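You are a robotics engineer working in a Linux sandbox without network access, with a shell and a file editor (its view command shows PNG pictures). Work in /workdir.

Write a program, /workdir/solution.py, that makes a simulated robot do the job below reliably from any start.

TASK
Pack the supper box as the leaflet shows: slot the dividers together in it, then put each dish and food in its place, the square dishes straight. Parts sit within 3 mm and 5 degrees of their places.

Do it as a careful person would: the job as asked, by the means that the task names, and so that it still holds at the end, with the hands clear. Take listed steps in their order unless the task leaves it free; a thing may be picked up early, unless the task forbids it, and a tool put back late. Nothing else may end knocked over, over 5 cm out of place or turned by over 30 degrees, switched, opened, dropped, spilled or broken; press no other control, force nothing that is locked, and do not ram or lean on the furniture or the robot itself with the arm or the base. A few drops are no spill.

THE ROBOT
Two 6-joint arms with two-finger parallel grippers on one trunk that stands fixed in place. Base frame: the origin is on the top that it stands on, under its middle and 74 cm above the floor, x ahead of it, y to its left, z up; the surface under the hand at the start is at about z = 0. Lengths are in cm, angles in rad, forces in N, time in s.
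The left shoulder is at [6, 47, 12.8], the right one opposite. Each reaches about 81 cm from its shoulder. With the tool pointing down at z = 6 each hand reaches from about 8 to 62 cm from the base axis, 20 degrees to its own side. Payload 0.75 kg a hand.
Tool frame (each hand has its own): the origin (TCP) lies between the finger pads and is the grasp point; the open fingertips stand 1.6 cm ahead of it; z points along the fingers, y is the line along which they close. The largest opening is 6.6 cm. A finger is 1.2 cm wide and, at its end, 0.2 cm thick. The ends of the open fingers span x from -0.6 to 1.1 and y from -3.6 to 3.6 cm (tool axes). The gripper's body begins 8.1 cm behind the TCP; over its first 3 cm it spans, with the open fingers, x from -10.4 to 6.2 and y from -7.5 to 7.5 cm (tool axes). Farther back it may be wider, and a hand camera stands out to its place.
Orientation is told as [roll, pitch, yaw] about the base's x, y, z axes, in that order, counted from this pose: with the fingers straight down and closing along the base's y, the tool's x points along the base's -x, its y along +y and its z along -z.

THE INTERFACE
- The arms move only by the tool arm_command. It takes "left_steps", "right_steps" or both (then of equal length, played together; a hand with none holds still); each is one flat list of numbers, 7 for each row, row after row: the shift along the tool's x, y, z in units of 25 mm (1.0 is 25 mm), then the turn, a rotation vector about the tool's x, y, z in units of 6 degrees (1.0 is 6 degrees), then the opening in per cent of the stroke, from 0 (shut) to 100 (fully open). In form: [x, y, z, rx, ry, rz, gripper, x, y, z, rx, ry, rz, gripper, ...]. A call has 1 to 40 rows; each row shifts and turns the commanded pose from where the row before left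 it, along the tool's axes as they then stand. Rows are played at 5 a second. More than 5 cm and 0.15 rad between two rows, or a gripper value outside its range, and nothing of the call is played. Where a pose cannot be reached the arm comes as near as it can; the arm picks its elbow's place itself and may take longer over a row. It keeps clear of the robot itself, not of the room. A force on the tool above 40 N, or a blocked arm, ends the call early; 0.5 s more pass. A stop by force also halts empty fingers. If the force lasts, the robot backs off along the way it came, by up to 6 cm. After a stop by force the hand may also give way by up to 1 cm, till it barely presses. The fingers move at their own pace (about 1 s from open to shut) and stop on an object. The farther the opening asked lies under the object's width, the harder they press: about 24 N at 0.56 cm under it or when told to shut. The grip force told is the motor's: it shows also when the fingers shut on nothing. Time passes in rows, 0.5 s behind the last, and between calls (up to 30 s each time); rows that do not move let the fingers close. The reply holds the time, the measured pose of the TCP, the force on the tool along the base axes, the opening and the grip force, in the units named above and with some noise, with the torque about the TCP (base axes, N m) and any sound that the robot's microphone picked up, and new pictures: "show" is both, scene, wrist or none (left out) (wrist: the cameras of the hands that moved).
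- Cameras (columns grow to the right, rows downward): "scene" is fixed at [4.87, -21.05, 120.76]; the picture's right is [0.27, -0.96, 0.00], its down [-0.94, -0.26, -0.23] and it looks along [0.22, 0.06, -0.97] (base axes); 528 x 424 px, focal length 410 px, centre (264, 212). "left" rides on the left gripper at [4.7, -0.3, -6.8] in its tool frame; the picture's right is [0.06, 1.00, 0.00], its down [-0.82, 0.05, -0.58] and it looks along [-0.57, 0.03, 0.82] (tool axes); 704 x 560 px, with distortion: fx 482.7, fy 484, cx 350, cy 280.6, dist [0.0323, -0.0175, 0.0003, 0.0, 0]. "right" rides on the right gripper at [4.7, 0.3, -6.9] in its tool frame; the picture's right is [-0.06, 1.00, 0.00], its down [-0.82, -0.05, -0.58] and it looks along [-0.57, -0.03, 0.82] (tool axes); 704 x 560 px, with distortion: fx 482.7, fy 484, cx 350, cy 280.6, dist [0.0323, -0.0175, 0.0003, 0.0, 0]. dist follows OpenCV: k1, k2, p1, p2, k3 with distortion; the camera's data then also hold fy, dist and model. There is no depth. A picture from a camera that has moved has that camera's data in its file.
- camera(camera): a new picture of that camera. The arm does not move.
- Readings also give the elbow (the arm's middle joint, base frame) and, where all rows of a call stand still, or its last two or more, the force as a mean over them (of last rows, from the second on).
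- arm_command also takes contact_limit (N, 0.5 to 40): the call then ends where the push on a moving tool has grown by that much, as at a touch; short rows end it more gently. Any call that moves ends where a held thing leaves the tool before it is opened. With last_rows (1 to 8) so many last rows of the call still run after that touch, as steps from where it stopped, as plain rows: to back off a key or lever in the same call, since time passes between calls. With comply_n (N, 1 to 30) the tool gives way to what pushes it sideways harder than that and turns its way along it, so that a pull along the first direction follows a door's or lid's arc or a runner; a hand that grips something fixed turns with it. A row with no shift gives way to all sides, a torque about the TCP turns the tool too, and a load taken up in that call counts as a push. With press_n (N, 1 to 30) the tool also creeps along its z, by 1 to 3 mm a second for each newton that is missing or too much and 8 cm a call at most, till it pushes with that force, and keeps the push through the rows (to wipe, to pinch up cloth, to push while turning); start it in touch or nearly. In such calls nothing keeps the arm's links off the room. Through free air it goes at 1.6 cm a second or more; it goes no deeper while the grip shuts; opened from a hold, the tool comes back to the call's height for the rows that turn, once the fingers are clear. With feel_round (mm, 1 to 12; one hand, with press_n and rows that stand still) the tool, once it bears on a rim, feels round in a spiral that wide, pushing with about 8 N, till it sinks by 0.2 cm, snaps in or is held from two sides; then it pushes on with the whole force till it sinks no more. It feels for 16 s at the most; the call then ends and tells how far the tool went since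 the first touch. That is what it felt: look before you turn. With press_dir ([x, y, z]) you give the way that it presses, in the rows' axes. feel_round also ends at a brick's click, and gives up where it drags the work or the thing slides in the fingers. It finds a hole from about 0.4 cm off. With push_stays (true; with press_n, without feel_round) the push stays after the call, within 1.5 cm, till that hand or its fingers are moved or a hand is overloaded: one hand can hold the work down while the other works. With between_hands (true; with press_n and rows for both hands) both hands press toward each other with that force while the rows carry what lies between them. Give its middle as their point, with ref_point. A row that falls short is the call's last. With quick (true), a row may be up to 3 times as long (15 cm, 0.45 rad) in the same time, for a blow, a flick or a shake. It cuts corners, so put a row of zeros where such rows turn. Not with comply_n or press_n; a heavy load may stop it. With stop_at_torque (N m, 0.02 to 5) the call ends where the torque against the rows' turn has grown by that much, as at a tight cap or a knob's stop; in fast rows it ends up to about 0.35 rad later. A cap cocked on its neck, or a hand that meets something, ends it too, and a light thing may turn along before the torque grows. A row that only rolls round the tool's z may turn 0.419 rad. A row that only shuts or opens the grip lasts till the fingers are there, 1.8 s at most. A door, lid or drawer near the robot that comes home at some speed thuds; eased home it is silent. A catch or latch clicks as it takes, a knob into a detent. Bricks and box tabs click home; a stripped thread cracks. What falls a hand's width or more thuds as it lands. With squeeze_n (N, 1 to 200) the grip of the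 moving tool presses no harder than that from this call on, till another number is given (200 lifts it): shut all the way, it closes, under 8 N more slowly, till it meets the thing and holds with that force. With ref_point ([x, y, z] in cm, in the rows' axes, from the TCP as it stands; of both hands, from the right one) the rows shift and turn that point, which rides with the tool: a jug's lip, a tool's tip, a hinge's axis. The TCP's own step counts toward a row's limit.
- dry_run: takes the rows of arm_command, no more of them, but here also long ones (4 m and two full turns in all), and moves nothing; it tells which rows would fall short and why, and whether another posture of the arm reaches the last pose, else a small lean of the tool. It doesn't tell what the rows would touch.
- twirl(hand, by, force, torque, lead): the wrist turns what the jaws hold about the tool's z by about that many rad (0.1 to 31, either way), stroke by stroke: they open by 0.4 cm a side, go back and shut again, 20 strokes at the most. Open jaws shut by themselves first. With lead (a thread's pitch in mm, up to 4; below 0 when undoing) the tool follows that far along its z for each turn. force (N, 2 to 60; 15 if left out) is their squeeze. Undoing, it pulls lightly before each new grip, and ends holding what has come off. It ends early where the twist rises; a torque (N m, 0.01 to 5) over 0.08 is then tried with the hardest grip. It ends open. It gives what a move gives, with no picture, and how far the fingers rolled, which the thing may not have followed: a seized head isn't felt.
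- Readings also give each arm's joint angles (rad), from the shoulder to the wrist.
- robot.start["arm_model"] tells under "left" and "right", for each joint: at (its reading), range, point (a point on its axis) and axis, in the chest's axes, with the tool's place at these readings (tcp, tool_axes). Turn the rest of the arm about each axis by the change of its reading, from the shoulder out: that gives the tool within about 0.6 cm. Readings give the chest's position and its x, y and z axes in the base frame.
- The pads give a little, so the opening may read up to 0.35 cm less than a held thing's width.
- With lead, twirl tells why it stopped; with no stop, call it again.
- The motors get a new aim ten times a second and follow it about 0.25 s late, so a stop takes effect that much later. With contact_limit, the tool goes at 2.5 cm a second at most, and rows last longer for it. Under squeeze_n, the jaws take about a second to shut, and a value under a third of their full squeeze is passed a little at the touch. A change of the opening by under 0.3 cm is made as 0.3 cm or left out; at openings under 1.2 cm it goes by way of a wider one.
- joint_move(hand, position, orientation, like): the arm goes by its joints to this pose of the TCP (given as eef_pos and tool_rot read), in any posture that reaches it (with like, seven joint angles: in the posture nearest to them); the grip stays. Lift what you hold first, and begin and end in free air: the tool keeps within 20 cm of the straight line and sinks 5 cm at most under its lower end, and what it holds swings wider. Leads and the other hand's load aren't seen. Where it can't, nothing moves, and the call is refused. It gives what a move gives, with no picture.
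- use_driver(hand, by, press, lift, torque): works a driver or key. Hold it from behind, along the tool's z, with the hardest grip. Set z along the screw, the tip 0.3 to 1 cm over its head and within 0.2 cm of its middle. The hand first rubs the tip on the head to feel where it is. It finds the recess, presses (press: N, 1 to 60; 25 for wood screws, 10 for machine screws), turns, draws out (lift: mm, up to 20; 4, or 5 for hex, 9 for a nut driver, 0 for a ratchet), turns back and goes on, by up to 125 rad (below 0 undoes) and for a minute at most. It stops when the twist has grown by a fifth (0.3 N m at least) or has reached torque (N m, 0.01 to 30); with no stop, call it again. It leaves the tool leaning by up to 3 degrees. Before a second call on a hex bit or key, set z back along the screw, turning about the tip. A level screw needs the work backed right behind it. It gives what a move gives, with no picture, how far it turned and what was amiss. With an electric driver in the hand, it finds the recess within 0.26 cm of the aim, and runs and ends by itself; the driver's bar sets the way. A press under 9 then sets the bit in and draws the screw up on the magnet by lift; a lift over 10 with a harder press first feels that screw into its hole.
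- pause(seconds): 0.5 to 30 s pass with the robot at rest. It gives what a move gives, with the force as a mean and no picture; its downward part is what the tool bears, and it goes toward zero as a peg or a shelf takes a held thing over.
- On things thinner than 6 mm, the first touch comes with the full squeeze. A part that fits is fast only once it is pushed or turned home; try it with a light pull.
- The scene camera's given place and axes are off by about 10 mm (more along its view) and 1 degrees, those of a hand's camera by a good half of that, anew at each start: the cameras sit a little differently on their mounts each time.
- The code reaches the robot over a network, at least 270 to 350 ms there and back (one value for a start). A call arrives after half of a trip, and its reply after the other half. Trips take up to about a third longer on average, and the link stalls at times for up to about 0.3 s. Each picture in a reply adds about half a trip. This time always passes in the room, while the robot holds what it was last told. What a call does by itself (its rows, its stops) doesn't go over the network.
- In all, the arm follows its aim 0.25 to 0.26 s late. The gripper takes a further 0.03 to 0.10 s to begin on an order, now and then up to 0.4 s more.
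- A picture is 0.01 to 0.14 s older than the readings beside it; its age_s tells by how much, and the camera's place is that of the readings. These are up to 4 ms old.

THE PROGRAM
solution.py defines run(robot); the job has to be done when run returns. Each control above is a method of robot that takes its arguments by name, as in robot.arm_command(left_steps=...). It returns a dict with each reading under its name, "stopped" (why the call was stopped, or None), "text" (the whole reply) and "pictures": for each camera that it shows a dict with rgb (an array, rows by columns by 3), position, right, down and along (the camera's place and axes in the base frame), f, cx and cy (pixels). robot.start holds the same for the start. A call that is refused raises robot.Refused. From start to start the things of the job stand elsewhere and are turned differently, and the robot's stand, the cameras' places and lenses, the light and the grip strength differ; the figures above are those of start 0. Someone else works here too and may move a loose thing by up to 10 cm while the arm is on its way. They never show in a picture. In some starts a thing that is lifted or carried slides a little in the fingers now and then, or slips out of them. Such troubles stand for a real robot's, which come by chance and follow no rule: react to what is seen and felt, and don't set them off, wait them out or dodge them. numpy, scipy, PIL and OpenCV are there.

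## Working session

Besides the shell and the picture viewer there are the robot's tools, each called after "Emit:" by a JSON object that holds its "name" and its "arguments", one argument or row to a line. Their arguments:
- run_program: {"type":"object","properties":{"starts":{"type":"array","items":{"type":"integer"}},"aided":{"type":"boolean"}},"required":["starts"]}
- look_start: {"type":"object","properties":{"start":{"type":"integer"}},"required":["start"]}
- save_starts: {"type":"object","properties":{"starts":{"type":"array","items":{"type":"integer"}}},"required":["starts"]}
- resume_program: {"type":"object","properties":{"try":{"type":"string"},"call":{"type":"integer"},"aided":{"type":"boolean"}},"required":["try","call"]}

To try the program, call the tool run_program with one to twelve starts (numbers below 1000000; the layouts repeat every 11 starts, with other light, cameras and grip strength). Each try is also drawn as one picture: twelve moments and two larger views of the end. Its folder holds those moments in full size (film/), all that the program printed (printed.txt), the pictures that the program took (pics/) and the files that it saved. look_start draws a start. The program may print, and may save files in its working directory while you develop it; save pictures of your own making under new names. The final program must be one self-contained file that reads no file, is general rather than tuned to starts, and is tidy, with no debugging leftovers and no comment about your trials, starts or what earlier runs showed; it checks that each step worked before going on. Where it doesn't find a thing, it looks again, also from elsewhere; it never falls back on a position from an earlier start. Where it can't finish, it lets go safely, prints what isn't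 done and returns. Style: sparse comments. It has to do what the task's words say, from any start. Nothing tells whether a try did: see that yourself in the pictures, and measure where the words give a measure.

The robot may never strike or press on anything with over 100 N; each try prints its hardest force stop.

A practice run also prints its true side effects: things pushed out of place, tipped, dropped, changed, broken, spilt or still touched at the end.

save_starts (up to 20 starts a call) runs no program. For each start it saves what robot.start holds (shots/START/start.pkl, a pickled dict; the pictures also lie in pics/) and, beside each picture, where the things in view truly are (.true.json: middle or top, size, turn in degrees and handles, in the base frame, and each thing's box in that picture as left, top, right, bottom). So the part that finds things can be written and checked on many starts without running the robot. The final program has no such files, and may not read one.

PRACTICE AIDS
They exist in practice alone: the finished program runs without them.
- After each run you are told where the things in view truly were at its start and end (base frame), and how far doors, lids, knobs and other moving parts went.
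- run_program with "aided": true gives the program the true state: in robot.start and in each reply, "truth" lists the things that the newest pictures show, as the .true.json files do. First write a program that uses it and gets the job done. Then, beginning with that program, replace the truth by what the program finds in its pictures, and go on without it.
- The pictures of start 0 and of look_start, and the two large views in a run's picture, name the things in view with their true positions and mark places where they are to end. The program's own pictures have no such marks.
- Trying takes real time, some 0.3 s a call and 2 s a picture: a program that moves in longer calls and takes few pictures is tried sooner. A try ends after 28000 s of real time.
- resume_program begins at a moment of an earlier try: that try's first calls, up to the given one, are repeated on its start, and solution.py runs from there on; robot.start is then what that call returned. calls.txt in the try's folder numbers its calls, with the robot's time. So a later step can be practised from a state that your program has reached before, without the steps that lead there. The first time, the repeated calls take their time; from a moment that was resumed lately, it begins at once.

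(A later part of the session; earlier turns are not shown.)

```bash
cd /workdir; cat src/30_view.py src/40_box.py
```

```text
# ---------------------------------------------------------------- pictures

BRIGHTER, LESS_RED = np.full(3, 1 / 3), np.array([-1.0, 1, 0])
MAP_CELL = 0.5
MAP = np.dstack(np.meshgrid(np.arange(-3, 73, MAP_CELL), np.arange(-68, 58, MAP_CELL), [0]))


@functools.lru_cache(60)
def tint(view, colour):
    """How well each pixel fits a range of hue, saturation, value and chroma, from 0 to 1."""
    smooth = cv2.GaussianBlur(view.rgb * np.float32(view.arm.gain), (0, 0), 1.2)
    hue, saturation, value = cv2.split(cv2.cvtColor(smooth, cv2.COLOR_RGB2HSV))
    fit, channels = 1, ((hue + 60) % 360 - 60, saturation, value, saturation * value)
    for channel, (low, high), soft in zip(channels, colour, (3, 0.08, 0.2, 0.12)):
        fit = fit * np.clip(0.5 + np.minimum(channel - low, high - channel) / soft, 0, 1)
    return fit


def project(lens, points):
    return points[..., :2] / np.maximum(points[..., 2:], 0.3) * lens.diagonal()[:2] + lens[:2, 2]


def sample(image, pixels):
    if not pixels.size:
        return np.zeros(pixels.shape[:2] + image.shape[2:])
    pixels = pixels.astype(np.float32)
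    return cv2.remap(image, pixels[..., 0], pixels[..., 1], cv2.INTER_LINEAR, borderMode=cv2.BORDER_REPLICATE)


def fill(mask, pixels, value=1):
    cv2.fillConvexPoly(mask, cv2.convexHull(np.clip(np.round(pixels), -9999, 9999).astype(np.int32)), value)


def draw_fingers(mask, lens, tool, opening):
    """Marks the fingers of a gripper whose tool frame is given in the camera's frame."""
    for side, depths in itertools.product((1, -1), ((0, 5.2), (5.2, 7.2))):
        fill(mask, project(lens, moved(tool, finger_points(opening, [side], depths))))


def finger_mask(arm, opening, margin):
    mask = np.zeros(arm.size[::-1], np.uint8)
    draw_fingers(mask, arm.lens, inverse(arm.mount), opening)
    mask[[0, -1]] = mask[:, [0, -1]] = 1
    return cv2.dilate(mask, np.ones((2 * margin + 1,) * 2, np.uint8))


def marked(mask, pixels):
    column, row = np.moveaxis(np.clip(pixels, 0, np.array(mask.shape[::-1]) - 1).astype(int), -1, 0)
    return mask[row, column] > 0


def view_weight(rays):
    """Higher for rays to a camera that is near and overhead."""
    return 40 * np.maximum(rays[..., 2], 0) / (rays ** 2).sum(-1) * np.minimum(40 / length(rays), 1)


def peak(values):
    """Where each row is highest, between its samples, and how high."""
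    rows, best = np.arange(len(values)), values[:, 1:-1].argmax(1) + 1
    before, top, after = (values[rows, best + k] for k in (-1, 0, 1))
    return best + np.clip((before - after) / np.minimum(2 * (before - 2 * top + after), -1e-9), -0.5, 0.5), top


def strokes(segments, spacing):
    """Points and directions along segments (start, end, colour weights of the edge)."""
    points, tangents, weights = [], [], []
    for start, end, weight in segments:
        run = np.subtract(end, start)
        count = int(length(run) / spacing) + 1
        points.append(start + (np.arange(count)[:, None] + 0.5) / count * run)
        tangents.append(np.tile(unit(run), (count, 1)))
        weights.append(np.tile(weight, (count, 1)))
    return np.vstack(points), np.vstack(tangents), np.vstack(weights)


@dataclass
class Matches:
    """Points of a model and the edges found for them in a picture."""
    lens: np.ndarray
    points: np.ndarray
    pixels: np.ndarray
    normals: np.ndarray
    sought: int

    def misses(self, pose):
        return ((project(self.lens, moved(pose, self.points)) - self.pixels) * self.normals).sum(1)


class View:
    """An undistorted picture of a hand camera."""

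    def __init__(self, arm, rgb):
        self.arm, self.joints, self.opening, self.lens = arm, arm.joints, arm.opening, arm.lens
        self.rgb = cv2.remap(rgb, *arm.undistortion, cv2.INTER_CUBIC, borderMode=cv2.BORDER_REPLICATE)
        self.correction, self.mate = np.eye(4), None
        self.hide()

    @property
    def camera(self):
        return self.correction @ self.arm.tool(self.joints) @ self.arm.mount

    def hide(self, other=None):
        """Masks the camera's own fingers and, if the other arm is given, both arms; mate is that arm's joints."""
        self.hidden = finger_mask(self.arm, self.opening, 6)
        if other:
            back, mask = inverse(self.camera), np.zeros_like(self.hidden)
            draw_fingers(mask, self.lens, back @ other.tool(self.mate), other.opening)
            centres, radii = (np.concatenate([theirs, own[-12:]])
                              for theirs, own in zip(other.balls(self.mate), self.arm.balls(self.joints)))
            for centre, radius in zip(moved(back, centres), radii):
                if radius and centre[2] > radius:
                    fill(mask, project(self.lens, centre + corners([1.7 * radius] * 3)))
            self.hidden |= cv2.dilate(mask, np.ones((9, 9), np.uint8))

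    def cover(self, blocks):
        for pose, half in blocks:
            mask = np.zeros_like(self.hidden)
            fill(mask, self.pixels(moved(pose, corners(2 * half))))
            self.hidden |= cv2.dilate(mask, np.ones((5, 5), np.uint8))

    def pixels(self, points):
        return project(self.lens, moved(inverse(self.camera), points))

    def sees(self, points):
        return ~marked(self.hidden, self.pixels(points)) & (moved(inverse(self.camera), points)[..., 2] > 3)

    def weight(self, points):
        return view_weight(self.camera[:3, 3] - points)

    def from_above(self, image, height):
        """The image laid on a level plane, and where that plane is seen."""
        points = MAP + [0, 0, height]
        seen = self.sees(points)
        return sample(np.float32(image), self.pixels(points)) * seen, seen

    def match(self, pose, points, tangents, reach, strength, masked=True):
        """Seeks edges across the outline of a model whose pose is given in the camera's frame.

        strength rates the places on lines that run outward across it; an edge rates over 1."""
        pixels = project(self.lens, moved(pose, points))
        along = unit(project(self.lens, moved(pose, points + 0.01 * tangents)) - pixels)
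        normals = along[:, ::-1] * [1, -1]
        lines = pixels[:, None] + np.arange(-reach - 1.5, reach + 1.6, 0.5)[:, None] * normals[:, None]
        colours = np.mean([sample(self.rgb, lines + k * along[:, None]) for k in (-1.5, -0.5, 0.5, 1.5)], 0)
        rating = strength(lines, colours)
        sought = (moved(pose, points)[:, 2] > 2) & (pixels > 5).all(1) & (pixels < np.subtract(self.arm.size, 6)).all(1)
        if masked:
            rating[marked(self.hidden, lines[:, 2:-2])] = 0
            sought &= ~marked(self.hidden, pixels)
        place, top = peak(rating)
        good = sought & (top > 1)
        found = pixels + (place[:, None] / 2 - reach - 0.5) * normals
        return Matches(self.lens, points[good], found[good], normals[good], sought.sum())

    def match_segments(self, pose, segments, spacing, reach, blocks=(), masked=True):
        """Matches straight edges (start, end, the colour weights that rise across it)."""
        outline = strokes(segments, spacing)
        points, tangents, weights = (part[~blocked(blocks, inverse(pose)[None, :3, 3], outline[0])] for part in outline)

        def strength(_, colours):
            signal = ((102 * (colours / 255) ** 2.2 if reach <= 6 else colours / 8) * weights[:, None]).sum(2)
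            return signal[:, 4:] - signal[:, :-4]

        return self.match(pose, points, tangents, reach, strength, masked)


def refine(pose, spread, reaches, eyes, seek, play=0.0, frame=np.eye(4)):
    """Fits a pose to edges. eyes are (view, camera pose), spread the prior's widths along the axes of frame.

    Each camera may be off by play. Returns the pose, the share of the sought points that lie
    on an edge, and the matches."""
    spread = np.maximum(np.r_[spread, np.tile([play, play, 2 * play], len(eyes) * (play > 0))], 1e-5)
    backs, values = [inverse(camera) for _, camera in eyes], np.zeros(len(spread))
    centre = shift(*(pose - frame)[:3, 3]) @ frame
    attitude = inverse(centre) @ pose

    def seen(v):
        trial = centre @ motion(v[:6]) @ attitude
        return [shift(*v[6 + 3 * k:9 + 3 * k]) @ back @ trial for k, back in enumerate(backs)]

    def misses(v):
        return np.concatenate([m.misses(at) for m, at in zip(matches, seen(v))])

    for reach in reaches:
        matches = [seek(view, at, reach) for (view, _), at in zip(eyes, seen(values))]
        values = robust_fit(misses, values, spread, max(reach / 4, 0.8), 4)
    share = (np.abs(misses(values)) < 1.4).sum() / max(sum(m.sought for m in matches), 20)
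    return centre @ motion(values[:6]) @ attitude, share, matches


def rectangles(chart, size, rim, steps, count):
    """The level poses at which a rectangle is most filled, and its surround least, in a chart."""
    radius = int((length(np.array(size)) / 2 + rim) / MAP_CELL)
    points = np.dstack(np.meshgrid(*[np.arange(-radius, radius + 1) * MAP_CELL] * 2))
    scores = []
    for yaw in np.arange(steps) * np.pi / steps:
        beyond = (np.abs(points @ turn(Z, yaw)[:2, :2]) - np.array(size) / 2).max(2)
        inside, around = beyond < 0, (beyond > rim / 3) & (beyond < rim)
        kernel = np.float32(inside / inside.sum() - around / around.sum())
        scores.append(cv2.filter2D(np.float32(chart), -1, kernel, borderType=cv2.BORDER_CONSTANT))
    best, poses = np.max(scores, 0), []
    for _ in range(count):
        row, column = np.unravel_index(best.argmax(), best.shape)
        poses.append(flat(*MAP[row, column, :2], np.argmax([score[row, column] for score in scores]) * np.pi / steps))
        best[(np.abs(moved(inverse(poses[-1]), MAP)[..., :2]) < np.array(size) / 2 + rim).all(2)] = -9
    return poses

# ---------------------------------------------------------------- box and calibration

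BOX_INSIDE, BOX_HEIGHT, BOX_FLOOR, SLOT_TOP = (27.0, 18.0), 4.4, 0.6, 4.2
SLOT_DEPTH = SLOT_TOP - BOX_FLOOR
BOX_RIM = grid(np.linspace(-13.5, 13.5, 7), (-9, 9), [BOX_HEIGHT])
BOX_RIM = np.vstack([BOX_RIM, grid((-13.5, 13.5), np.linspace(-4.5, 4.5, 3), [BOX_HEIGHT])])
BOX_LINES = (grid(np.arange(-13, 14), (-9, 0, 9), [BOX_HEIGHT]),
             grid((-13.5, -4.6, 4.6, 13.5), np.arange(-8.5, 9), [BOX_HEIGHT]))
BOX_WALLS = [wall for way in (1, -1) for wall in (block(13.8 * way, 0, 2.2, 0.3, 9.6, 2.2),
                                                   block(0, 9.3 * way, 2.2, 14.1, 0.3, 2.2))]
TABLE_COLOUR = np.array([1, 0.733, 0.48])
ERROR_SPREAD = np.r_[np.array([1, 1, 1, 3, 3, 3]) * DEG, [0.5] * 3, [0.5 * DEG] * 3, [0.6] * 3, [0.8 * DEG] * 3]


def match_box(view, pose, reach, blocks=(), divided=False):
    """The red-to-black edges of the rim and the dividers and, close up, the rim against the table."""
    eye, segments = inverse(pose)[:3, 3], []
    for side in range(4):
        spin = turn(Z, side * np.pi / 2)
        far, wide = (13.51, 9.0) if side % 2 == 0 else (9.0, 13.51)
        out = spin[:3, 0] @ eye
        lines = [(far + 0.03, 4.38, LESS_RED) if out > far else (far, 4.29, LESS_RED)]
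        if reach < 10 and out < far + 0.5:
            lines.append((far + 0.585, 4.38, BRIGHTER))
        if divided:
            lines += [(x - 0.3, SLOT_TOP, LESS_RED) for x in ((0,) if side % 2 else (-4.6, 4.6)) if out > x]
        segments += [(*moved(spin, np.array([[x, wide - 0.5, z], [x, 0.5 - wide, z]])), tone) for x, z, tone in lines]
    return view.match_segments(pose, segments, 0.6 if length(eye) > 22 else 0.3, reach, blocks)


def spot_box(views):
    chart = max((view.from_above(view.rgb[..., 0] > 2.0 * view.rgb[..., 1] + 10, BOX_HEIGHT)[0] for view in views),
                key=np.sum)
    return rectangles(chart, BOX_INSIDE, 3, 60, 1)[0] if chart.sum() > 500 else None


def match_fingers(view, pose, reach):
    segments = []
    for side in (1, -1):
        chain = (np.array([[-2.13, 0.45, -4.55], [-0.51, 0, 0], [0.5, 0, 0], [0.5, 0.168, 0], [1.0, 1.3, -2.55]])
                 + [0, view.opening / 2, 0]) * [1, side, 1]
        for start, end in (chain[0:2], chain[1:3], chain[3:5]):
            start, end = start + 0.12 * unit(end - start), end + 0.12 * unit(start - end)
            segments.append((start, end, BRIGHTER) if side > 0 else (end, start, BRIGHTER))
    return view.match_segments(pose, segments, 0.1, reach, masked=False)


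def measure_fingers(views):
    """Matches the outline of the open fingers in the mean of pictures with various backgrounds."""
    arm = views[0].arm
    blend = View(arm, views[0].rgb)
    blend.rgb, blend.opening = np.mean([view.rgb for view in views], 0, np.float32), views[0].opening
    pose, share, matches = refine(np.eye(4), ERROR_SPREAD[12:] * [1, 1, 1, 2, 2, 2], (70, 45, 25, 12, 6, 3, 3),
                                  [(blend, arm.given_mount)], match_fingers)
    if share < 0.6:
        raise Trouble(f'the {arm.name} camera does not show its fingers')
    arm.set_errors(np.r_[arm.errors[:12], offset(pose, np.eye(4))])
    return matches[0]


def adjust(arms, box, sightings, fingers):
    """Finds the arms' errors and the box's pose that explain all sightings (view, matches) of the rim."""
    spread = np.r_[np.tile(ERROR_SPREAD, len(arms)), 20, 20, 1]

    def misses(values):
        for arm, errors in zip(arms, values[:-3].reshape(-1, 18)):
            arm.set_errors(errors)
        pose = box @ flat(*values[-3:])
        return np.concatenate([matches.misses(inverse(view.camera) @ pose) for view, matches in sightings]
                              + [fingers[arm].misses(inverse(arm.mount)) for arm in arms])

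    values = np.concatenate([arm.errors for arm in arms] + [np.zeros(3)])
    for tolerance in (30, 6, 1.5):
        values = robust_fit(misses, values, spread, tolerance, 3)
    misses(values)
    return box @ flat(*values[-3:])


def sight_box(view, box):
    """Matches the rim in one picture without trusting the camera's pose."""
    spread, eyes = [4, 4, 4, 0.1, 0.1, 0.1], [(view, view.camera)]
    for fresh in (False, True):
        start = spot_box([view]) if fresh else box
        if start is not None:
            start = start @ turn(Z, np.pi * (start[:2, 0] @ box[:2, 0] < 0))
            _, share, matches = refine(start, spread, (45, 25, 12, 6, 3, 3), eyes, match_box)
            if share > 0.8 and len(matches[0].points) > 90:
                return view, matches[0]
    return None


def balance(views):
    """Sets a camera's colour gains so that the table has its usual colour."""
    points = grid(np.arange(5, 55, 2), np.arange(-55, 50, 2), [0])
    colours = 1.0 + np.vstack([sample(view.rgb, view.pixels(points[view.sees(points)])[None])[0]
                               for view in views if view.sees(points).any()])
    views[0].arm.gain = TABLE_COLOUR / (np.median(colours[:, 1]) * np.median(colours / colours[:, 1:2], 0))
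```

```bash
cd /workdir; cat src/50_things.py src/60_motion.py
```

```text
# ---------------------------------------------------------------- things

ANY = (-999, 999)
BLUE, GREEN, YELLOW = ((205, 270), (0.2, 2), ANY), ((52, 160), (0.2, 2), ANY), ((37, 60), (0.5, 2), (0.6, 9))
WHITE, PINK, RED = (ANY, (-1, 0.24), (0.6, 9)), ((-40, 16), (0.09, 0.42), (0.7, 9)), ((-20, 4), (0.4, 2), ANY)
ORANGE, OCHRE = ((13, 24.5), (0.42, 2), (0.85, 9)), ((32.5, 41), (0.44, 0.75), (0.7, 9))
BROWN, CREAM, BLACK = ((12, 28), (0.25, 2), (0.25, 0.95)), ((34, 46), (0.2, 0.5), (0.85, 9)), (ANY, ANY, (-1, 0.48))
UMBER, PAPER, GLOSS = ((0, 50), ANY, (0, 0.75)), (ANY, (-1, 0.13), (0.7, 9)), (ANY, ANY, ANY, (-1, 0.25))


def lathe(*profile):
    """A round body from its radii at some heights."""
    angles = np.arange(40) * np.pi / 20
    return np.vstack([np.c_[r * np.cos(angles), r * np.sin(angles), np.full(40, z)] for r, z in profile])


def square(*profile):
    return np.vstack([grid((-r, r), (-r, r), [z]) for r, z in profile])


def pillow(size, radius=0.0):
    ball = unit(grid(*[(0, 0.41, 1)] * 3)[1:]) * radius + np.array(size) / 2 - radius
    return np.unique(np.vstack([ball * signs for signs in corners((2, 2, 2))]), axis=0) + [0, 0, size[2] / 2]


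class Kind:
    """A shape of convex, coloured parts, with its origin in the middle of its bounds.

    It looks the same after a turn by period degrees, and may lie in one of the falls (attitude, odds)."""

    def __init__(self, name, period, falls, parts, marks=(), walls=0, floors=(0, 1.2), screens=(), sheen=None):
        self.name, self.period, self.floors, self.sheen = name, period * DEG, floors, sheen
        self.rests = [(np.eye(4), 1), *falls]
        self.size = np.ptp(np.vstack([part for part, _ in parts]), axis=0)
        self.parts = [(part - [0, 0, self.size[2] / 2], colour) for part, colour in [*parts, *marks]]
        self.solids, self.screens = len(parts), list(screens)
        self.points = np.vstack([part for part, _ in self.parts])
        self.radius = length(self.points).max()
        x, y, z = self.size / 2
        self.hull = grid(np.linspace(-x, x, int(x) + 2), (-y, y), (-z, z))
        self.blocks = [block(0, 0, 0, x, y, z) if period else block(0, 0, 0, x, z)]
        if walls:
            self.blocks = [(turn(Z, k * 2 * np.pi / walls) @ shift(x - 0.16), np.array([0.16, x * np.tan(np.pi / walls), z]))
                           for k in range(walls)]

    def foot(self, pose):
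        return moved(pose, self.points)[:, 2].min()

    def resting(self, pose, floor):
        return shift(z=floor - self.foot(pose)) @ pose

    def outline(self, pose, count, blocks=(), marks=True):
        """Points, tangents and part numbers of the edges that a camera sees of the shape at this pose."""
        parts = [part for part, _ in self.parts[:None if marks else self.solids]]
        spacing = 2 * np.pi * min(self.radius, 7) / length(pose[:3, 3]) / count
        pieces, fronts = [], []
        for k in np.argsort([length(moved(pose, part).mean(0)) for part in parts]):
            pixels = np.float32(project(np.eye(3), moved(pose, parts[k])) * 500)
            ring = parts[k][cv2.convexHull(pixels, returnPoints=False)[:, 0]]
            runs, rays = np.roll(ring, -1, 0) - ring, unit(moved(pose, ring))
            planes = np.cross(rays, np.roll(rays, -1, 0))
            ends = np.cumsum(length(planes))
            places = np.arange(spacing / 2, ends[-1], spacing)
            side = np.searchsorted(ends, places)
            points = ring[side] + runs[side] * (1 - (ends[side] - places) / length(planes)[side])[:, None]
            seen = ~blocked([*blocks, *carried(pose, self.screens)], np.zeros((1, 3)), moved(pose, points))
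            for front in fronts:
                seen &= (unit(moved(pose, points)) @ front.T).min(1) < -0.005
            fronts.append(unit(planes))
            pieces.append((points[seen], unit(runs[side])[seen], np.full(seen.sum(), k)))
        return map(np.concatenate, zip(*pieces))

    def tints(self, view, pixels, parts):
        """How well the pixels, a row for each point, have the colour of that point's part."""
        fit = np.zeros(pixels.shape[:2], np.float32)
        for k in np.unique(parts):
            fit[parts == k] = sample(tint(view, self.sheen or self.parts[k][1]), pixels[parts == k])
        return fit

    def match(self, view, pose, reach, blocks=()):
        points, tangents, parts = self.outline(pose, 40 + 12 * min(self.radius, 7), blocks)

        def strength(lines, colours):
            step, outward = colours[:, 4:] - colours[:, :-4], 2.5 * (lines[:, 2:3] - lines[:, :1])
            inside, outside = (self.tints(view, lines[:, 2:-2] + way * outward, parts) for way in (-1, 1))
            rise = np.sqrt(length(2 * step - step.mean(2, keepdims=True)) / 7)
            return rise * (1 + (inside - outside) * (0.8 if reach > 3 else 0.3))

        return view.match(pose, points, tangents, reach, strength)

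    def sides(self, view, pose, steps, width, blocks, marks):
        """Colour fit just inside and just outside the outline for each shift, where it is seen, and the parts."""
        back = inverse(view.camera)
        count = (20 + 3 * min(self.radius, 7)) * np.clip(0.3 / width, 0.5, 2)
        points, tangents, parts = self.outline(back @ pose, count, carried(back, blocks), marks)
        points, tangents = moved(back @ pose, points), tangents @ (back @ pose)[:3, :3].T
        pixels = project(view.lens, points[:, None] + steps @ back[:3, :3].T)
        outward = (unit(np.cross(tangents, points))[:, :2] * width * view.lens[0, 0] / points[:, 2:])[:, None]
        seen = ~marked(view.hidden, pixels) & (points[:, 2:] > 2)
        return self.tints(view, pixels - outward, parts), self.tints(view, pixels + outward, parts), seen, parts

    def contrast(self, views, pose, steps, width=0.3, blocks=(), fees=0.0):
        """How well the right colours end at the outline, at the best shift of the pose, and that pose."""
        total, count = 0, 0
        for view in views:
            inside, outside, seen, _ = self.sides(view, pose, steps, width, blocks, False)
            total, count = total + ((inside - outside) * seen).sum(0), count + np.maximum(seen.sum(0), 0.7 * len(seen))
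        scores = total / np.maximum(count, 1) - fees
        return scores.max(), shift(*steps[scores.argmax()]) @ pose

    def colouring(self, views, pose, blocks=()):
        """How well each colour shows, in the part where it shows best."""
        samples = [self.sides(view, pose, np.zeros((1, 3)), 0.13, blocks, True) for view in views]
        inside, _, seen, parts = map(np.concatenate, zip(*samples))
        inside, parts, best = inside[seen], parts[seen[:, 0]], {}
        for k in np.unique(parts):
            colour = self.parts[k][1]
            best[colour] = max(best.get(colour, 0), min(1, 2 * inside[parts == k].mean()))
        return np.mean([*best.values()] or [0])

    def fit(self, views, pose, spread, reaches, blocks=(), play=0.04, frame=np.eye(4)):
        """Returns the fitted pose and the share of the outline that lies on edges."""
        screens = {view: carried(inverse(view.camera), blocks) for view in views}
        return refine(pose, spread, reaches, [(view, view.camera) for view in views],
                      lambda view, at, reach: self.match(view, at, reach, screens[view]), play, frame)[:2]

    def end_edges(self, view, pose, slips, blocks):
        """For each slip of a divider along itself, how many points of its ends lie on an edge that reddens outward."""
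        back = inverse(view.camera)
        points, tangents, _ = self.outline(back @ pose, 250, carried(back, blocks))
        points, tangents = (part[np.abs(tangents[:, 0]) < 0.5] for part in (points, tangents))
        pixels = view.pixels(moved(pose, points[:, None] + slips[:, None] * [1, 0, 0]))
        along = view.pixels(moved(pose, points + 0.01 * tangents)) - view.pixels(moved(pose, points))
        outward = unit(along)[:, None, ::-1] * [2, -2]
        red = np.log(cv2.GaussianBlur(np.float32(view.rgb[..., 0]), (0, 0), 0.8) + 15)
        rises = sample(red, pixels + outward) - sample(red, pixels - outward)
        return (np.clip(rises / 0.4, -0.5, 1) * ~marked(view.hidden, pixels)).sum(0)

    def fit_strip(self, views, start, across, blocks):
        """Fits a divider, then its ends apart; returns its pose, the share on edges and whether the ends were clear."""
        pose, _ = self.fit(views, start, [across, across, 0.6, 0.001, 0.08, across / 12], (25, 12, 6, 3), blocks, 0.02, level(start))
        pose, slips = pose @ shift(offset(pose, start)[0]), np.linspace(-1.5, 1.5, 61)
        votes = sum(self.end_edges(view, pose, slips, blocks) for view in views) - 3 * slips ** 2
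        pose = pose @ shift(slips[votes.argmax()])
        pose, share = self.fit(views, pose, [0.1, 0.3, 0.3, 0.001, 0.03, 0.02], (8, 5, 3, 3), blocks, 0.02, level(pose))
        return pose, share, votes.max() > 10 and share > 0.7

    def confirm(self, views, pose, blocks):
        """Fits the shape at rest close to a pose; returns a score up to 1 and the pose."""
        pose, share = self.fit(views, pose, [1, 1, 0.06, 0.01, 0.01, 0.3], (9, 5, 3, 3), blocks)
        if 0.3 < share < 0.8 and len(views) > 1:
            loose = [1, 1, 0.6] + [0.8 / self.radius] * 3
            leaning, better = self.fit(views, pose, loose, (9, 9, 5, 3, 3), blocks)
            pose, share = (leaning, better - 0.12) if better - 0.12 > share else (pose, share)
        contrast, _ = self.contrast(views, pose, np.zeros((1, 3)), blocks=blocks)
        _, odds = max(self.rests, key=lambda rest: np.abs(rest[0][2, :2]) @ np.abs(pose[2, :2]) + rest[0][2, 2] * pose[2, 2])
        spine = moved(pose, np.linspace(-0.45, 0.45, 9)[:, None] * self.size * [1, 0, 0])
        odds *= np.median(distance_to(blocks, spine[:, None])) > 0.2 and self.foot(pose) > -0.7
        return odds * share * self.colouring(views, pose, blocks) * min(1, 0.4 + 1.5 * contrast), pose

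    def align(self, views, near, attitude, floor, blocks):
        """The best contrast and pose at rest in an attitude, about a level pose."""
        stages = [(np.arange(0, max(self.period if abs(attitude[2, 2]) > 0.5 else 2 * np.pi, 0.02) - 0.01, 15 * DEG), 2, 2)]
        if self.radius > 6:
            stages = [(np.array([-3, 0, 3]) * DEG, 7, 5), (np.arange(-2, 3) * DEG, 2, 1)]
        for yaws, along, across in stages:
            steps = grid(np.linspace(-along, along, 17), np.arange(-across, across + 0.1, 0.25), [0]) @ near[:3, :3].T
            poses = [self.resting(near @ turn(Z, yaw) @ attitude, floor) for yaw in yaws]
            contrast, pose = max((self.contrast(views, pose, steps, blocks=blocks) for pose in poses), key=first)
            near = flat(*pose[:2, 3], heading(pose))
        return contrast, pose

    def seek(self, views, near, blocks=(), floors=None):
        """The best score and pose of the shape at rest about a level pose."""
        best = 0, None
        for (attitude, odds), floor in itertools.product(self.rests, floors or self.floors):
            contrast, pose = self.align(views, near, attitude, floor, blocks) if best[0] < odds else (0, None)
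            if contrast > 0.1:
                best = max(best, self.confirm(views, pose, blocks), key=first)
        return best

    def spot(self, views, blocks, count, within=True):
        """Scores and poses at the likeliest places in a part of the map, the best first."""
        height, found = self.size[2] * 0.6 + min(self.floors), []
        for colour, part in {colour: part for part, colour in self.parts[self.solids - 1::-1]}.items():
            charts, seen = map(np.array, zip(*[view.from_above(tint(view, colour), height) for view in views]))
            weights = np.array([view.weight(MAP) for view in views]) * seen
            chart = (charts * weights).sum(0) / (weights.sum(0) + 0.1) * within
            chart[distance_to(blocks, MAP[..., None, :] + [0, 0, 1.7]) < 0] = 0
            extent = np.ptp(part, axis=0)[:2]
            size = np.maximum(0.8 * extent, extent - 1.2) + 0.4
            for near in rectangles(chart, size, 1.8, 1 if self.radius < 6 else 45, count):
                chosen = best_views(views, moved(near, corners(self.size * [0.7, 0.7, 0])) + [0, 0, height], blocks)
                for yaw in (0, np.pi)[:1 + (self.period > 4)] if chosen else ():
                    found.append(self.seek(chosen, near @ turn(Z, yaw), blocks))
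        return sorted([pair for pair in found if pair[0]], key=first, reverse=True)


def best_views(views, points, blocks, count=3):
    worth = [view.weight(points).mean() * (view.sees(points) & ~blocked(blocks, view.camera[None, :3, 3], points)).mean() ** 3
             for view in views]
    return [views[k] for k in np.argsort(worth)[::-1][:count] if worth[k] > 0.15 * max(worth)]


def dish(name, colour, rim):
    return Kind(name, 90, [(ON_SIDE, 0.6), (UPSIDE_DOWN, 0.65)], [(square((2.45, 0), (2.84, 1.78)), colour)],
                [(square((2.81, 1.79)), rim), (square((2.58, 1.8)), colour)], walls=4)


ON_SIDE, ON_END, UPSIDE_DOWN = turn(X, np.pi / 2), turn(Y, np.pi / 2), turn(X, np.pi)
WHITE_DISH, GREEN_DISH = dish('white dish', WHITE, BLUE), dish('green dish', GREEN, UMBER)
BOWL = Kind('blue bowl', 0, [(ON_SIDE, 0.7), (UPSIDE_DOWN, 0.8)],
            [(lathe((1.98, 0), (2.41, 0.44), (2.79, 2.45), (2.74, 2.5)), BLUE)], walls=8)
RADISH = Kind('radish', 0, [(ON_SIDE, 0.95)], [(lathe((1.52, 0), (1.75, 0.26), (1.75, 2.84), (1.52, 3.1)), OCHRE)])
SALMON = Kind('salmon', 180, [(ON_SIDE, 0.85), (ON_END, 0.85)], [(pillow((4.02, 2.63, 2.3), 0.45), ORANGE)])
OMELETTE = Kind('omelette', 180, [(ON_SIDE, 0.85), (ON_END, 0.85)], [(pillow((3.8, 2.8, 2.42), 0.53), YELLOW)])
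RICE = Kind('rice cake', 0, [(ON_SIDE, 0.8), (UPSIDE_DOWN, 0.7)],
            [(lathe((2.53, 0), (2.69, 0.34), (2.69, 2.63), (2.54, 2.89)), WHITE),
             (lathe((0.28, 2.85), (0.66, 3.03), (0.81, 3.31), (0.66, 3.59), (0.28, 3.78)), RED)])
POT = Kind('soy pot', 0, [(ON_SIDE, 0.95)],
           [(lathe((1.51, 0), (1.87, 0.38), (1.87, 3.18), (1.7, 3.68)), BROWN),
            (lathe((1.78, 3.68), (1.78, 4.1)), CREAM), (lathe((0.27, 4.1), (0.5, 4.92)), BROWN)])
SWEET = Kind('bean sweet', 0, [(UPSIDE_DOWN, 0.8)],
             [(lathe((1.8, 0), (2.39, 0.45), (2.43, 1.1), (2.27, 1.9), (1.66, 2.6), (0.8, 2.98), (0.1, 3.1)), PINK)])
LONG_DIVIDER, SHORT_DIVIDER = (
    Kind(name, 180, [(ON_SIDE, 0.9)], [(pillow((span, 0.6, 3.6)), BLACK)], floors=(0, 0.6), sheen=GLOSS)
    for name, span in (('long divider', 26.8), ('short divider', 17.8)))

RACK_SLOTS = ((LONG_DIVIDER, 4.45), (SHORT_DIVIDER, 0), (SHORT_DIVIDER, -4.45))
RACK = block(0, 0, -1.6, 7.5, 6.1, 0.8)
FULL_RACK = Kind('rack', 360, [], [(pillow(kind.size) + [0, y, 0], BLACK) for kind, y in RACK_SLOTS],
                 floors=(0.6,), screens=[RACK])
BOARD = Kind('board', 180, [], [(pillow((25, 17, 1.2), 0.2), CREAM)], floors=(0,))
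LEAFLET = Kind('leaflet', 360, [], [(np.array([[x, y, z] for x in (-21, 21) for y, z in ((-9.6, 0), (4.3, 26.2))]), PAPER)])
LEAFLET_STAND = [(shift(y=-2.65) @ turn(X, 62 * DEG) @ shift(z=-2), np.array([21.2, 15, 2.1])), block(0, 4, -3, 21.2, 6, 10)]


def spot_leaflet(views):
    """The pose of the leaflet, which faces the robot from the far side, and the share of its outline seen."""
    pose = shift(65, -5, 13.3)
    for reach in ((15, 36), (7.5, 7.5)):
        steps = grid(*[np.arange(-far, far + 1, 1.5) for far in reach], [0])
        _, pose = max((LEAFLET.contrast(views, flat(*pose[:2, 3], yaw * DEG, 13.3), steps, 1.2)
                       for yaw in range(-115, -64, 5)), key=first)
    views = sorted(views, key=lambda view: -LEAFLET.contrast([view], pose, np.zeros((1, 3)), 1.2)[0])[:5]
    return LEAFLET.fit(views, pose, [2, 2, 0, 0, 0, 0.1], (25, 12, 6, 3), play=0.1)

# ---------------------------------------------------------------- moving and looking

TRAVEL_HEIGHT = 7.0
POLE = [block(0, 0, 60, 2.5, 60), block(0, 0, 2, 5, 2.5)]
BEHIND_POLE = [block(-10, 0, 60, 10, 4, 60)]
STANDS = [part for y in (47, -47) for part in (block(6, y, 8, 5.5, 8), block(6, y, 1, 9.7, 1.5))]
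BACK_OF_TABLE = [block(66, 0, 14, 17, 90, 14)]
PANTRY_CORNERS = [block(74, 52, 5, 10, 20, 5), block(74, -62, 10, 10, 21, 10.5)]
TABLE = grid(np.arange(2, 72, 4), np.arange(-70, 54, 4), [1.5])


class Cell:
    """The two arms and what stands in their way."""

    def __init__(self, robot):
        self.arms = [Arm(robot, 'left'), Arm(robot, 'right')]
        self.random = np.random.default_rng(0)
        self.furniture = BACK_OF_TABLE
        self.box = None

    def other(self, arm):
        return self.arms[arm is self.arms[0]]

    def nearer(self, point):
        return sorted(self.arms, key=lambda arm: length(arm.shoulder[:3, 3] - point))

    def leeway(self, centres, radii):
        return np.minimum(distance_to(self.furniture + POLE + BEHIND_POLE, centres, radii),
                          distance_to(STANDS, centres[..., :-6, :], radii[:-6]))

    def room(self, arm, joints, floor=TRAVEL_HEIGHT, mate=None):
        """How far the arm is, at these joints, from the floor level, the furniture and the other arm."""
        centres, radii = arm.balls(joints)
        room = self.leeway(centres, radii) - 1.4
        others, sizes = self.other(arm).balls(mate)
        squares = ((centres ** 2).sum(-1)[..., None] + (others ** 2).sum(-1)[..., None, :]
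                   - 2 * centres @ np.swapaxes(others, -1, -2))
        room = np.minimum(room, (np.sqrt(np.abs(squares)) - radii[:, None] - sizes).min((-1, -2)) - 2)
        return np.minimum(room, (centres[..., 2] - radii).min(-1) - floor)

    def route(self, arm, goal):
        """Joint positions that lead to goal through free air, or None."""
        def folded(joints, share):
            return joints + share * (PARKED - joints) * [0, 1, 1, 1, 1, 0]

        start = arm.joints
        needed = max(min(0, self.room(arm, np.array([start, goal])).min() - 0.2), -1.3)
        middle = (start + goal) / 2
        ways = [[]] + [[folded(middle, share)] for share in (0.15, 0.3, 0.6)]
        ways += [[folded(start, share), folded(goal, share)] for share in (0.2, 0.5, 1)]
        for near in ([middle], [folded(start, 0.3), folded(goal, 0.3)]):
            ways += list(near + self.random.normal(0, 0.45, (60, len(near), 6)) * [1, 0.6, 0.6, 1, 1, 2])
        for way in ways:
            stops = [start, *way, goal]
            joints = np.vstack([np.linspace(a, b, int(np.abs(b - a).max() / 0.06) + 4)[1:]
                                for a, b in zip(stops, stops[1:])])
            if all(map(within_limits, way)) and outreach(joints).min() > 6 and self.room(arm, joints).min() > needed:
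                return stops[1:]
        return None

    def travel(self, arm, goal):
        way = self.route(arm, goal)
        if way is None and self.park(self.other(arm)):
            way = self.route(arm, goal)
        if way is None:
            raise Trouble(f'the {arm.name} arm has no free way')
        arm.follow(way, 2.5 if arm.held else 4.0)

    def park(self, arm):
        """Folds an empty arm away; tells whether it moved."""
        way = None if arm.held or np.abs(arm.joints - PARKED).max() < 0.1 else self.route(arm, PARKED)
        if way:
            arm.follow(way, 4.0)
        return bool(way)

    def viewpoints(self, arm, points, distance, elevation, blocks=(), count=1500, targets=None):
        """Random joint positions that aim the camera at the targets, with the points that each sees."""
        targets = points.mean(0)[None] if targets is None else targets
        azimuth, roll = self.random.uniform(-np.pi, np.pi, (2, count))
        cameras = turn(Z, azimuth) @ turn(Y, np.pi / 2 + self.random.uniform(*elevation, count) * DEG) @ turn(Z, roll)
        cameras[:, :3, 3] = (self.random.choice(targets, count)
                             - self.random.uniform(*distance, (count, 1)) * cameras[:, :3, 2])
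        cameras = cameras @ turn(X, -self.random.uniform(0.02, 0.25, count))
        joints = arm.solve(cameras @ inverse(arm.mount))
        good = within_limits(joints) & (distance_to(STANDS, moved(cameras @ inverse(arm.mount), GRIPPER[:, :3])) > 9)
        joints, cameras = joints[good], cameras[good]
        seen = ~marked(finger_mask(arm, FULL_OPENING, 20), project(arm.lens, moved(inverse(cameras), points)))
        eyes = cameras[:, None, :3, 3]
        seen &= ~blocked([*blocks, *POLE], eyes, points[None])
        centres, radii = self.other(arm).balls()
        for centre, radius in zip(centres[radii > 0], radii[radii > 0]):
            part = np.clip(((centre - eyes) * (points - eyes)).sum(2) / ((points - eyes) ** 2).sum(2), 0, 1)
            seen &= length(eyes + part[..., None] * (points - eyes) - centre) > radius + 0.5
        return joints, cameras, seen

    def snap(self, arm):
        view = arm.picture()
        self.other(arm).read(arm.reply)
        view.mate = self.other(arm).joints
        view.hide(self.other(arm))
        return view

    def visit(self, arm, joints, costs):
        """Takes a picture from the cheapest of the joint positions that can be reached."""
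        order = np.argsort(costs)[:150]
        order = order[np.isfinite(costs[order])]
        for k in order[self.room(arm, joints[order]) > 0.5][:4] if len(order) else ():
            way = self.route(arm, joints[k])
            if way:
                arm.jaws = FULL_OPENING
                try:
                    arm.follow(way, 4.0)
                    return self.snap(arm)
                except Trouble as trouble:
                    print(f'Looking round: {trouble}.')
        return None

    def look(self, arm, points, distance, elevation, blocks=(), unlike=None, axis=np.zeros(3)):
        """Takes a picture of the points, from another side (of axis) than the view unlike; None if it cannot."""
        joints, cameras, seen = self.viewpoints(arm, points, distance, elevation, [*blocks, *self.furniture])
        rays, across = cameras[:, :3, 3] - points.mean(0), np.eye(3) - np.outer(axis, axis)
        costs = 10 * (1 - seen.mean(1)) + 0.25 * length(joints - arm.joints) + 0.06 * length(rays)
        if unlike:
            costs += 4 * np.maximum(unit(rays @ across) @ unit((unlike.camera[:3, 3] - points.mean(0)) @ across), 0.3)
        return self.visit(arm, joints, np.where(seen.mean(1) > 0.4, costs, np.inf))

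    def survey(self, count, views=()):
        """Adds pictures from high up, count for each arm, of the parts of the table seen least."""
        views = list(views)
        for arm in self.arms:
            self.park(self.other(arm))
            side = TABLE[TABLE[:, 1] * np.sign(arm.shoulder[1, 3]) > -12]
            for _ in range(count):
                joints, cameras, seen = self.viewpoints(arm, side, (38, 56), (50, 90), count=3000, targets=side)
                lack = np.maximum(1 - sum(view.weight(side) * view.sees(side) for view in views), 0.05)
                gain = np.minimum(view_weight(cameras[:, None, :3, 3] - side) * seen, lack).sum(1)
                views += filter(None, [self.visit(arm, joints, 2 * length(joints - arm.joints) - gain)])
        return views

    def calibration_poses(self, arm, count):
        """Views of the box that differ as much as can be, in a short order."""
        joints, _, seen = self.viewpoints(arm, moved(self.box, BOX_RIM), (24, 48), (38, 90), self.furniture, 5000)
        joints = joints[np.argsort(-seen.mean(1))[:max((seen.mean(1) > 0.7).sum(), 60)][:400]]
        joints = joints[self.room(arm, joints) > 3]
        if len(joints) < count:
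            raise Trouble(f'the {arm.name} arm cannot look at the box')
        scaled = joints * [3, 1.5, 1.5, 1, 1, 0.6]
        chosen = [0]
        while len(chosen) < count:
            chosen.append(length(scaled[:, None] - scaled[chosen]).min(1).argmax())
        poses, rest = [arm.joints], list(joints[chosen])
        while rest:
            poses.append(rest.pop(length(np.array(rest) - poses[-1]).argmin()))
        return poses[1:]

    def calibrate(self):
        """Calibrates both arms on the box and returns the pictures taken, or None if they do not agree."""
        for arm in self.arms:
            arm.set_errors(np.zeros(18))
        views, sightings = self.survey(3), []
        fingers = {arm: measure_fingers([view for view in views if view.arm is arm]) for arm in self.arms}
        self.box = spot_box(views)
        if self.box is None:
            return None
        for arm in self.arms[::-1]:
            self.park(self.other(arm))
            own = []
            for joints in self.calibration_poses(arm, 10):
                for view in filter(None, [self.visit(arm, joints[None], np.zeros(1))]):
                    views.append(view)
                    own += filter(None, [sight_box(view, self.box)])
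                    self.box = adjust([arm], self.box, own, fingers) if own else self.box
            if len(own) < 6:
                return None
            sightings += own
            fingers[arm] = measure_fingers([view for view in views if view.arm is arm])
            balance([view for view in views if view.arm is arm])
        self.box = adjust(self.arms, self.box, sightings, fingers)
        misfits = [np.median(np.abs(matches.misses(inverse(view.camera) @ self.box))) for view, matches in sightings]
        for view in views:
            view.hide(self.other(view.arm))
        note('calibrated', self.box, len(sightings), max(misfits))
        return views if sorted(misfits)[-2] < 2 else None
```

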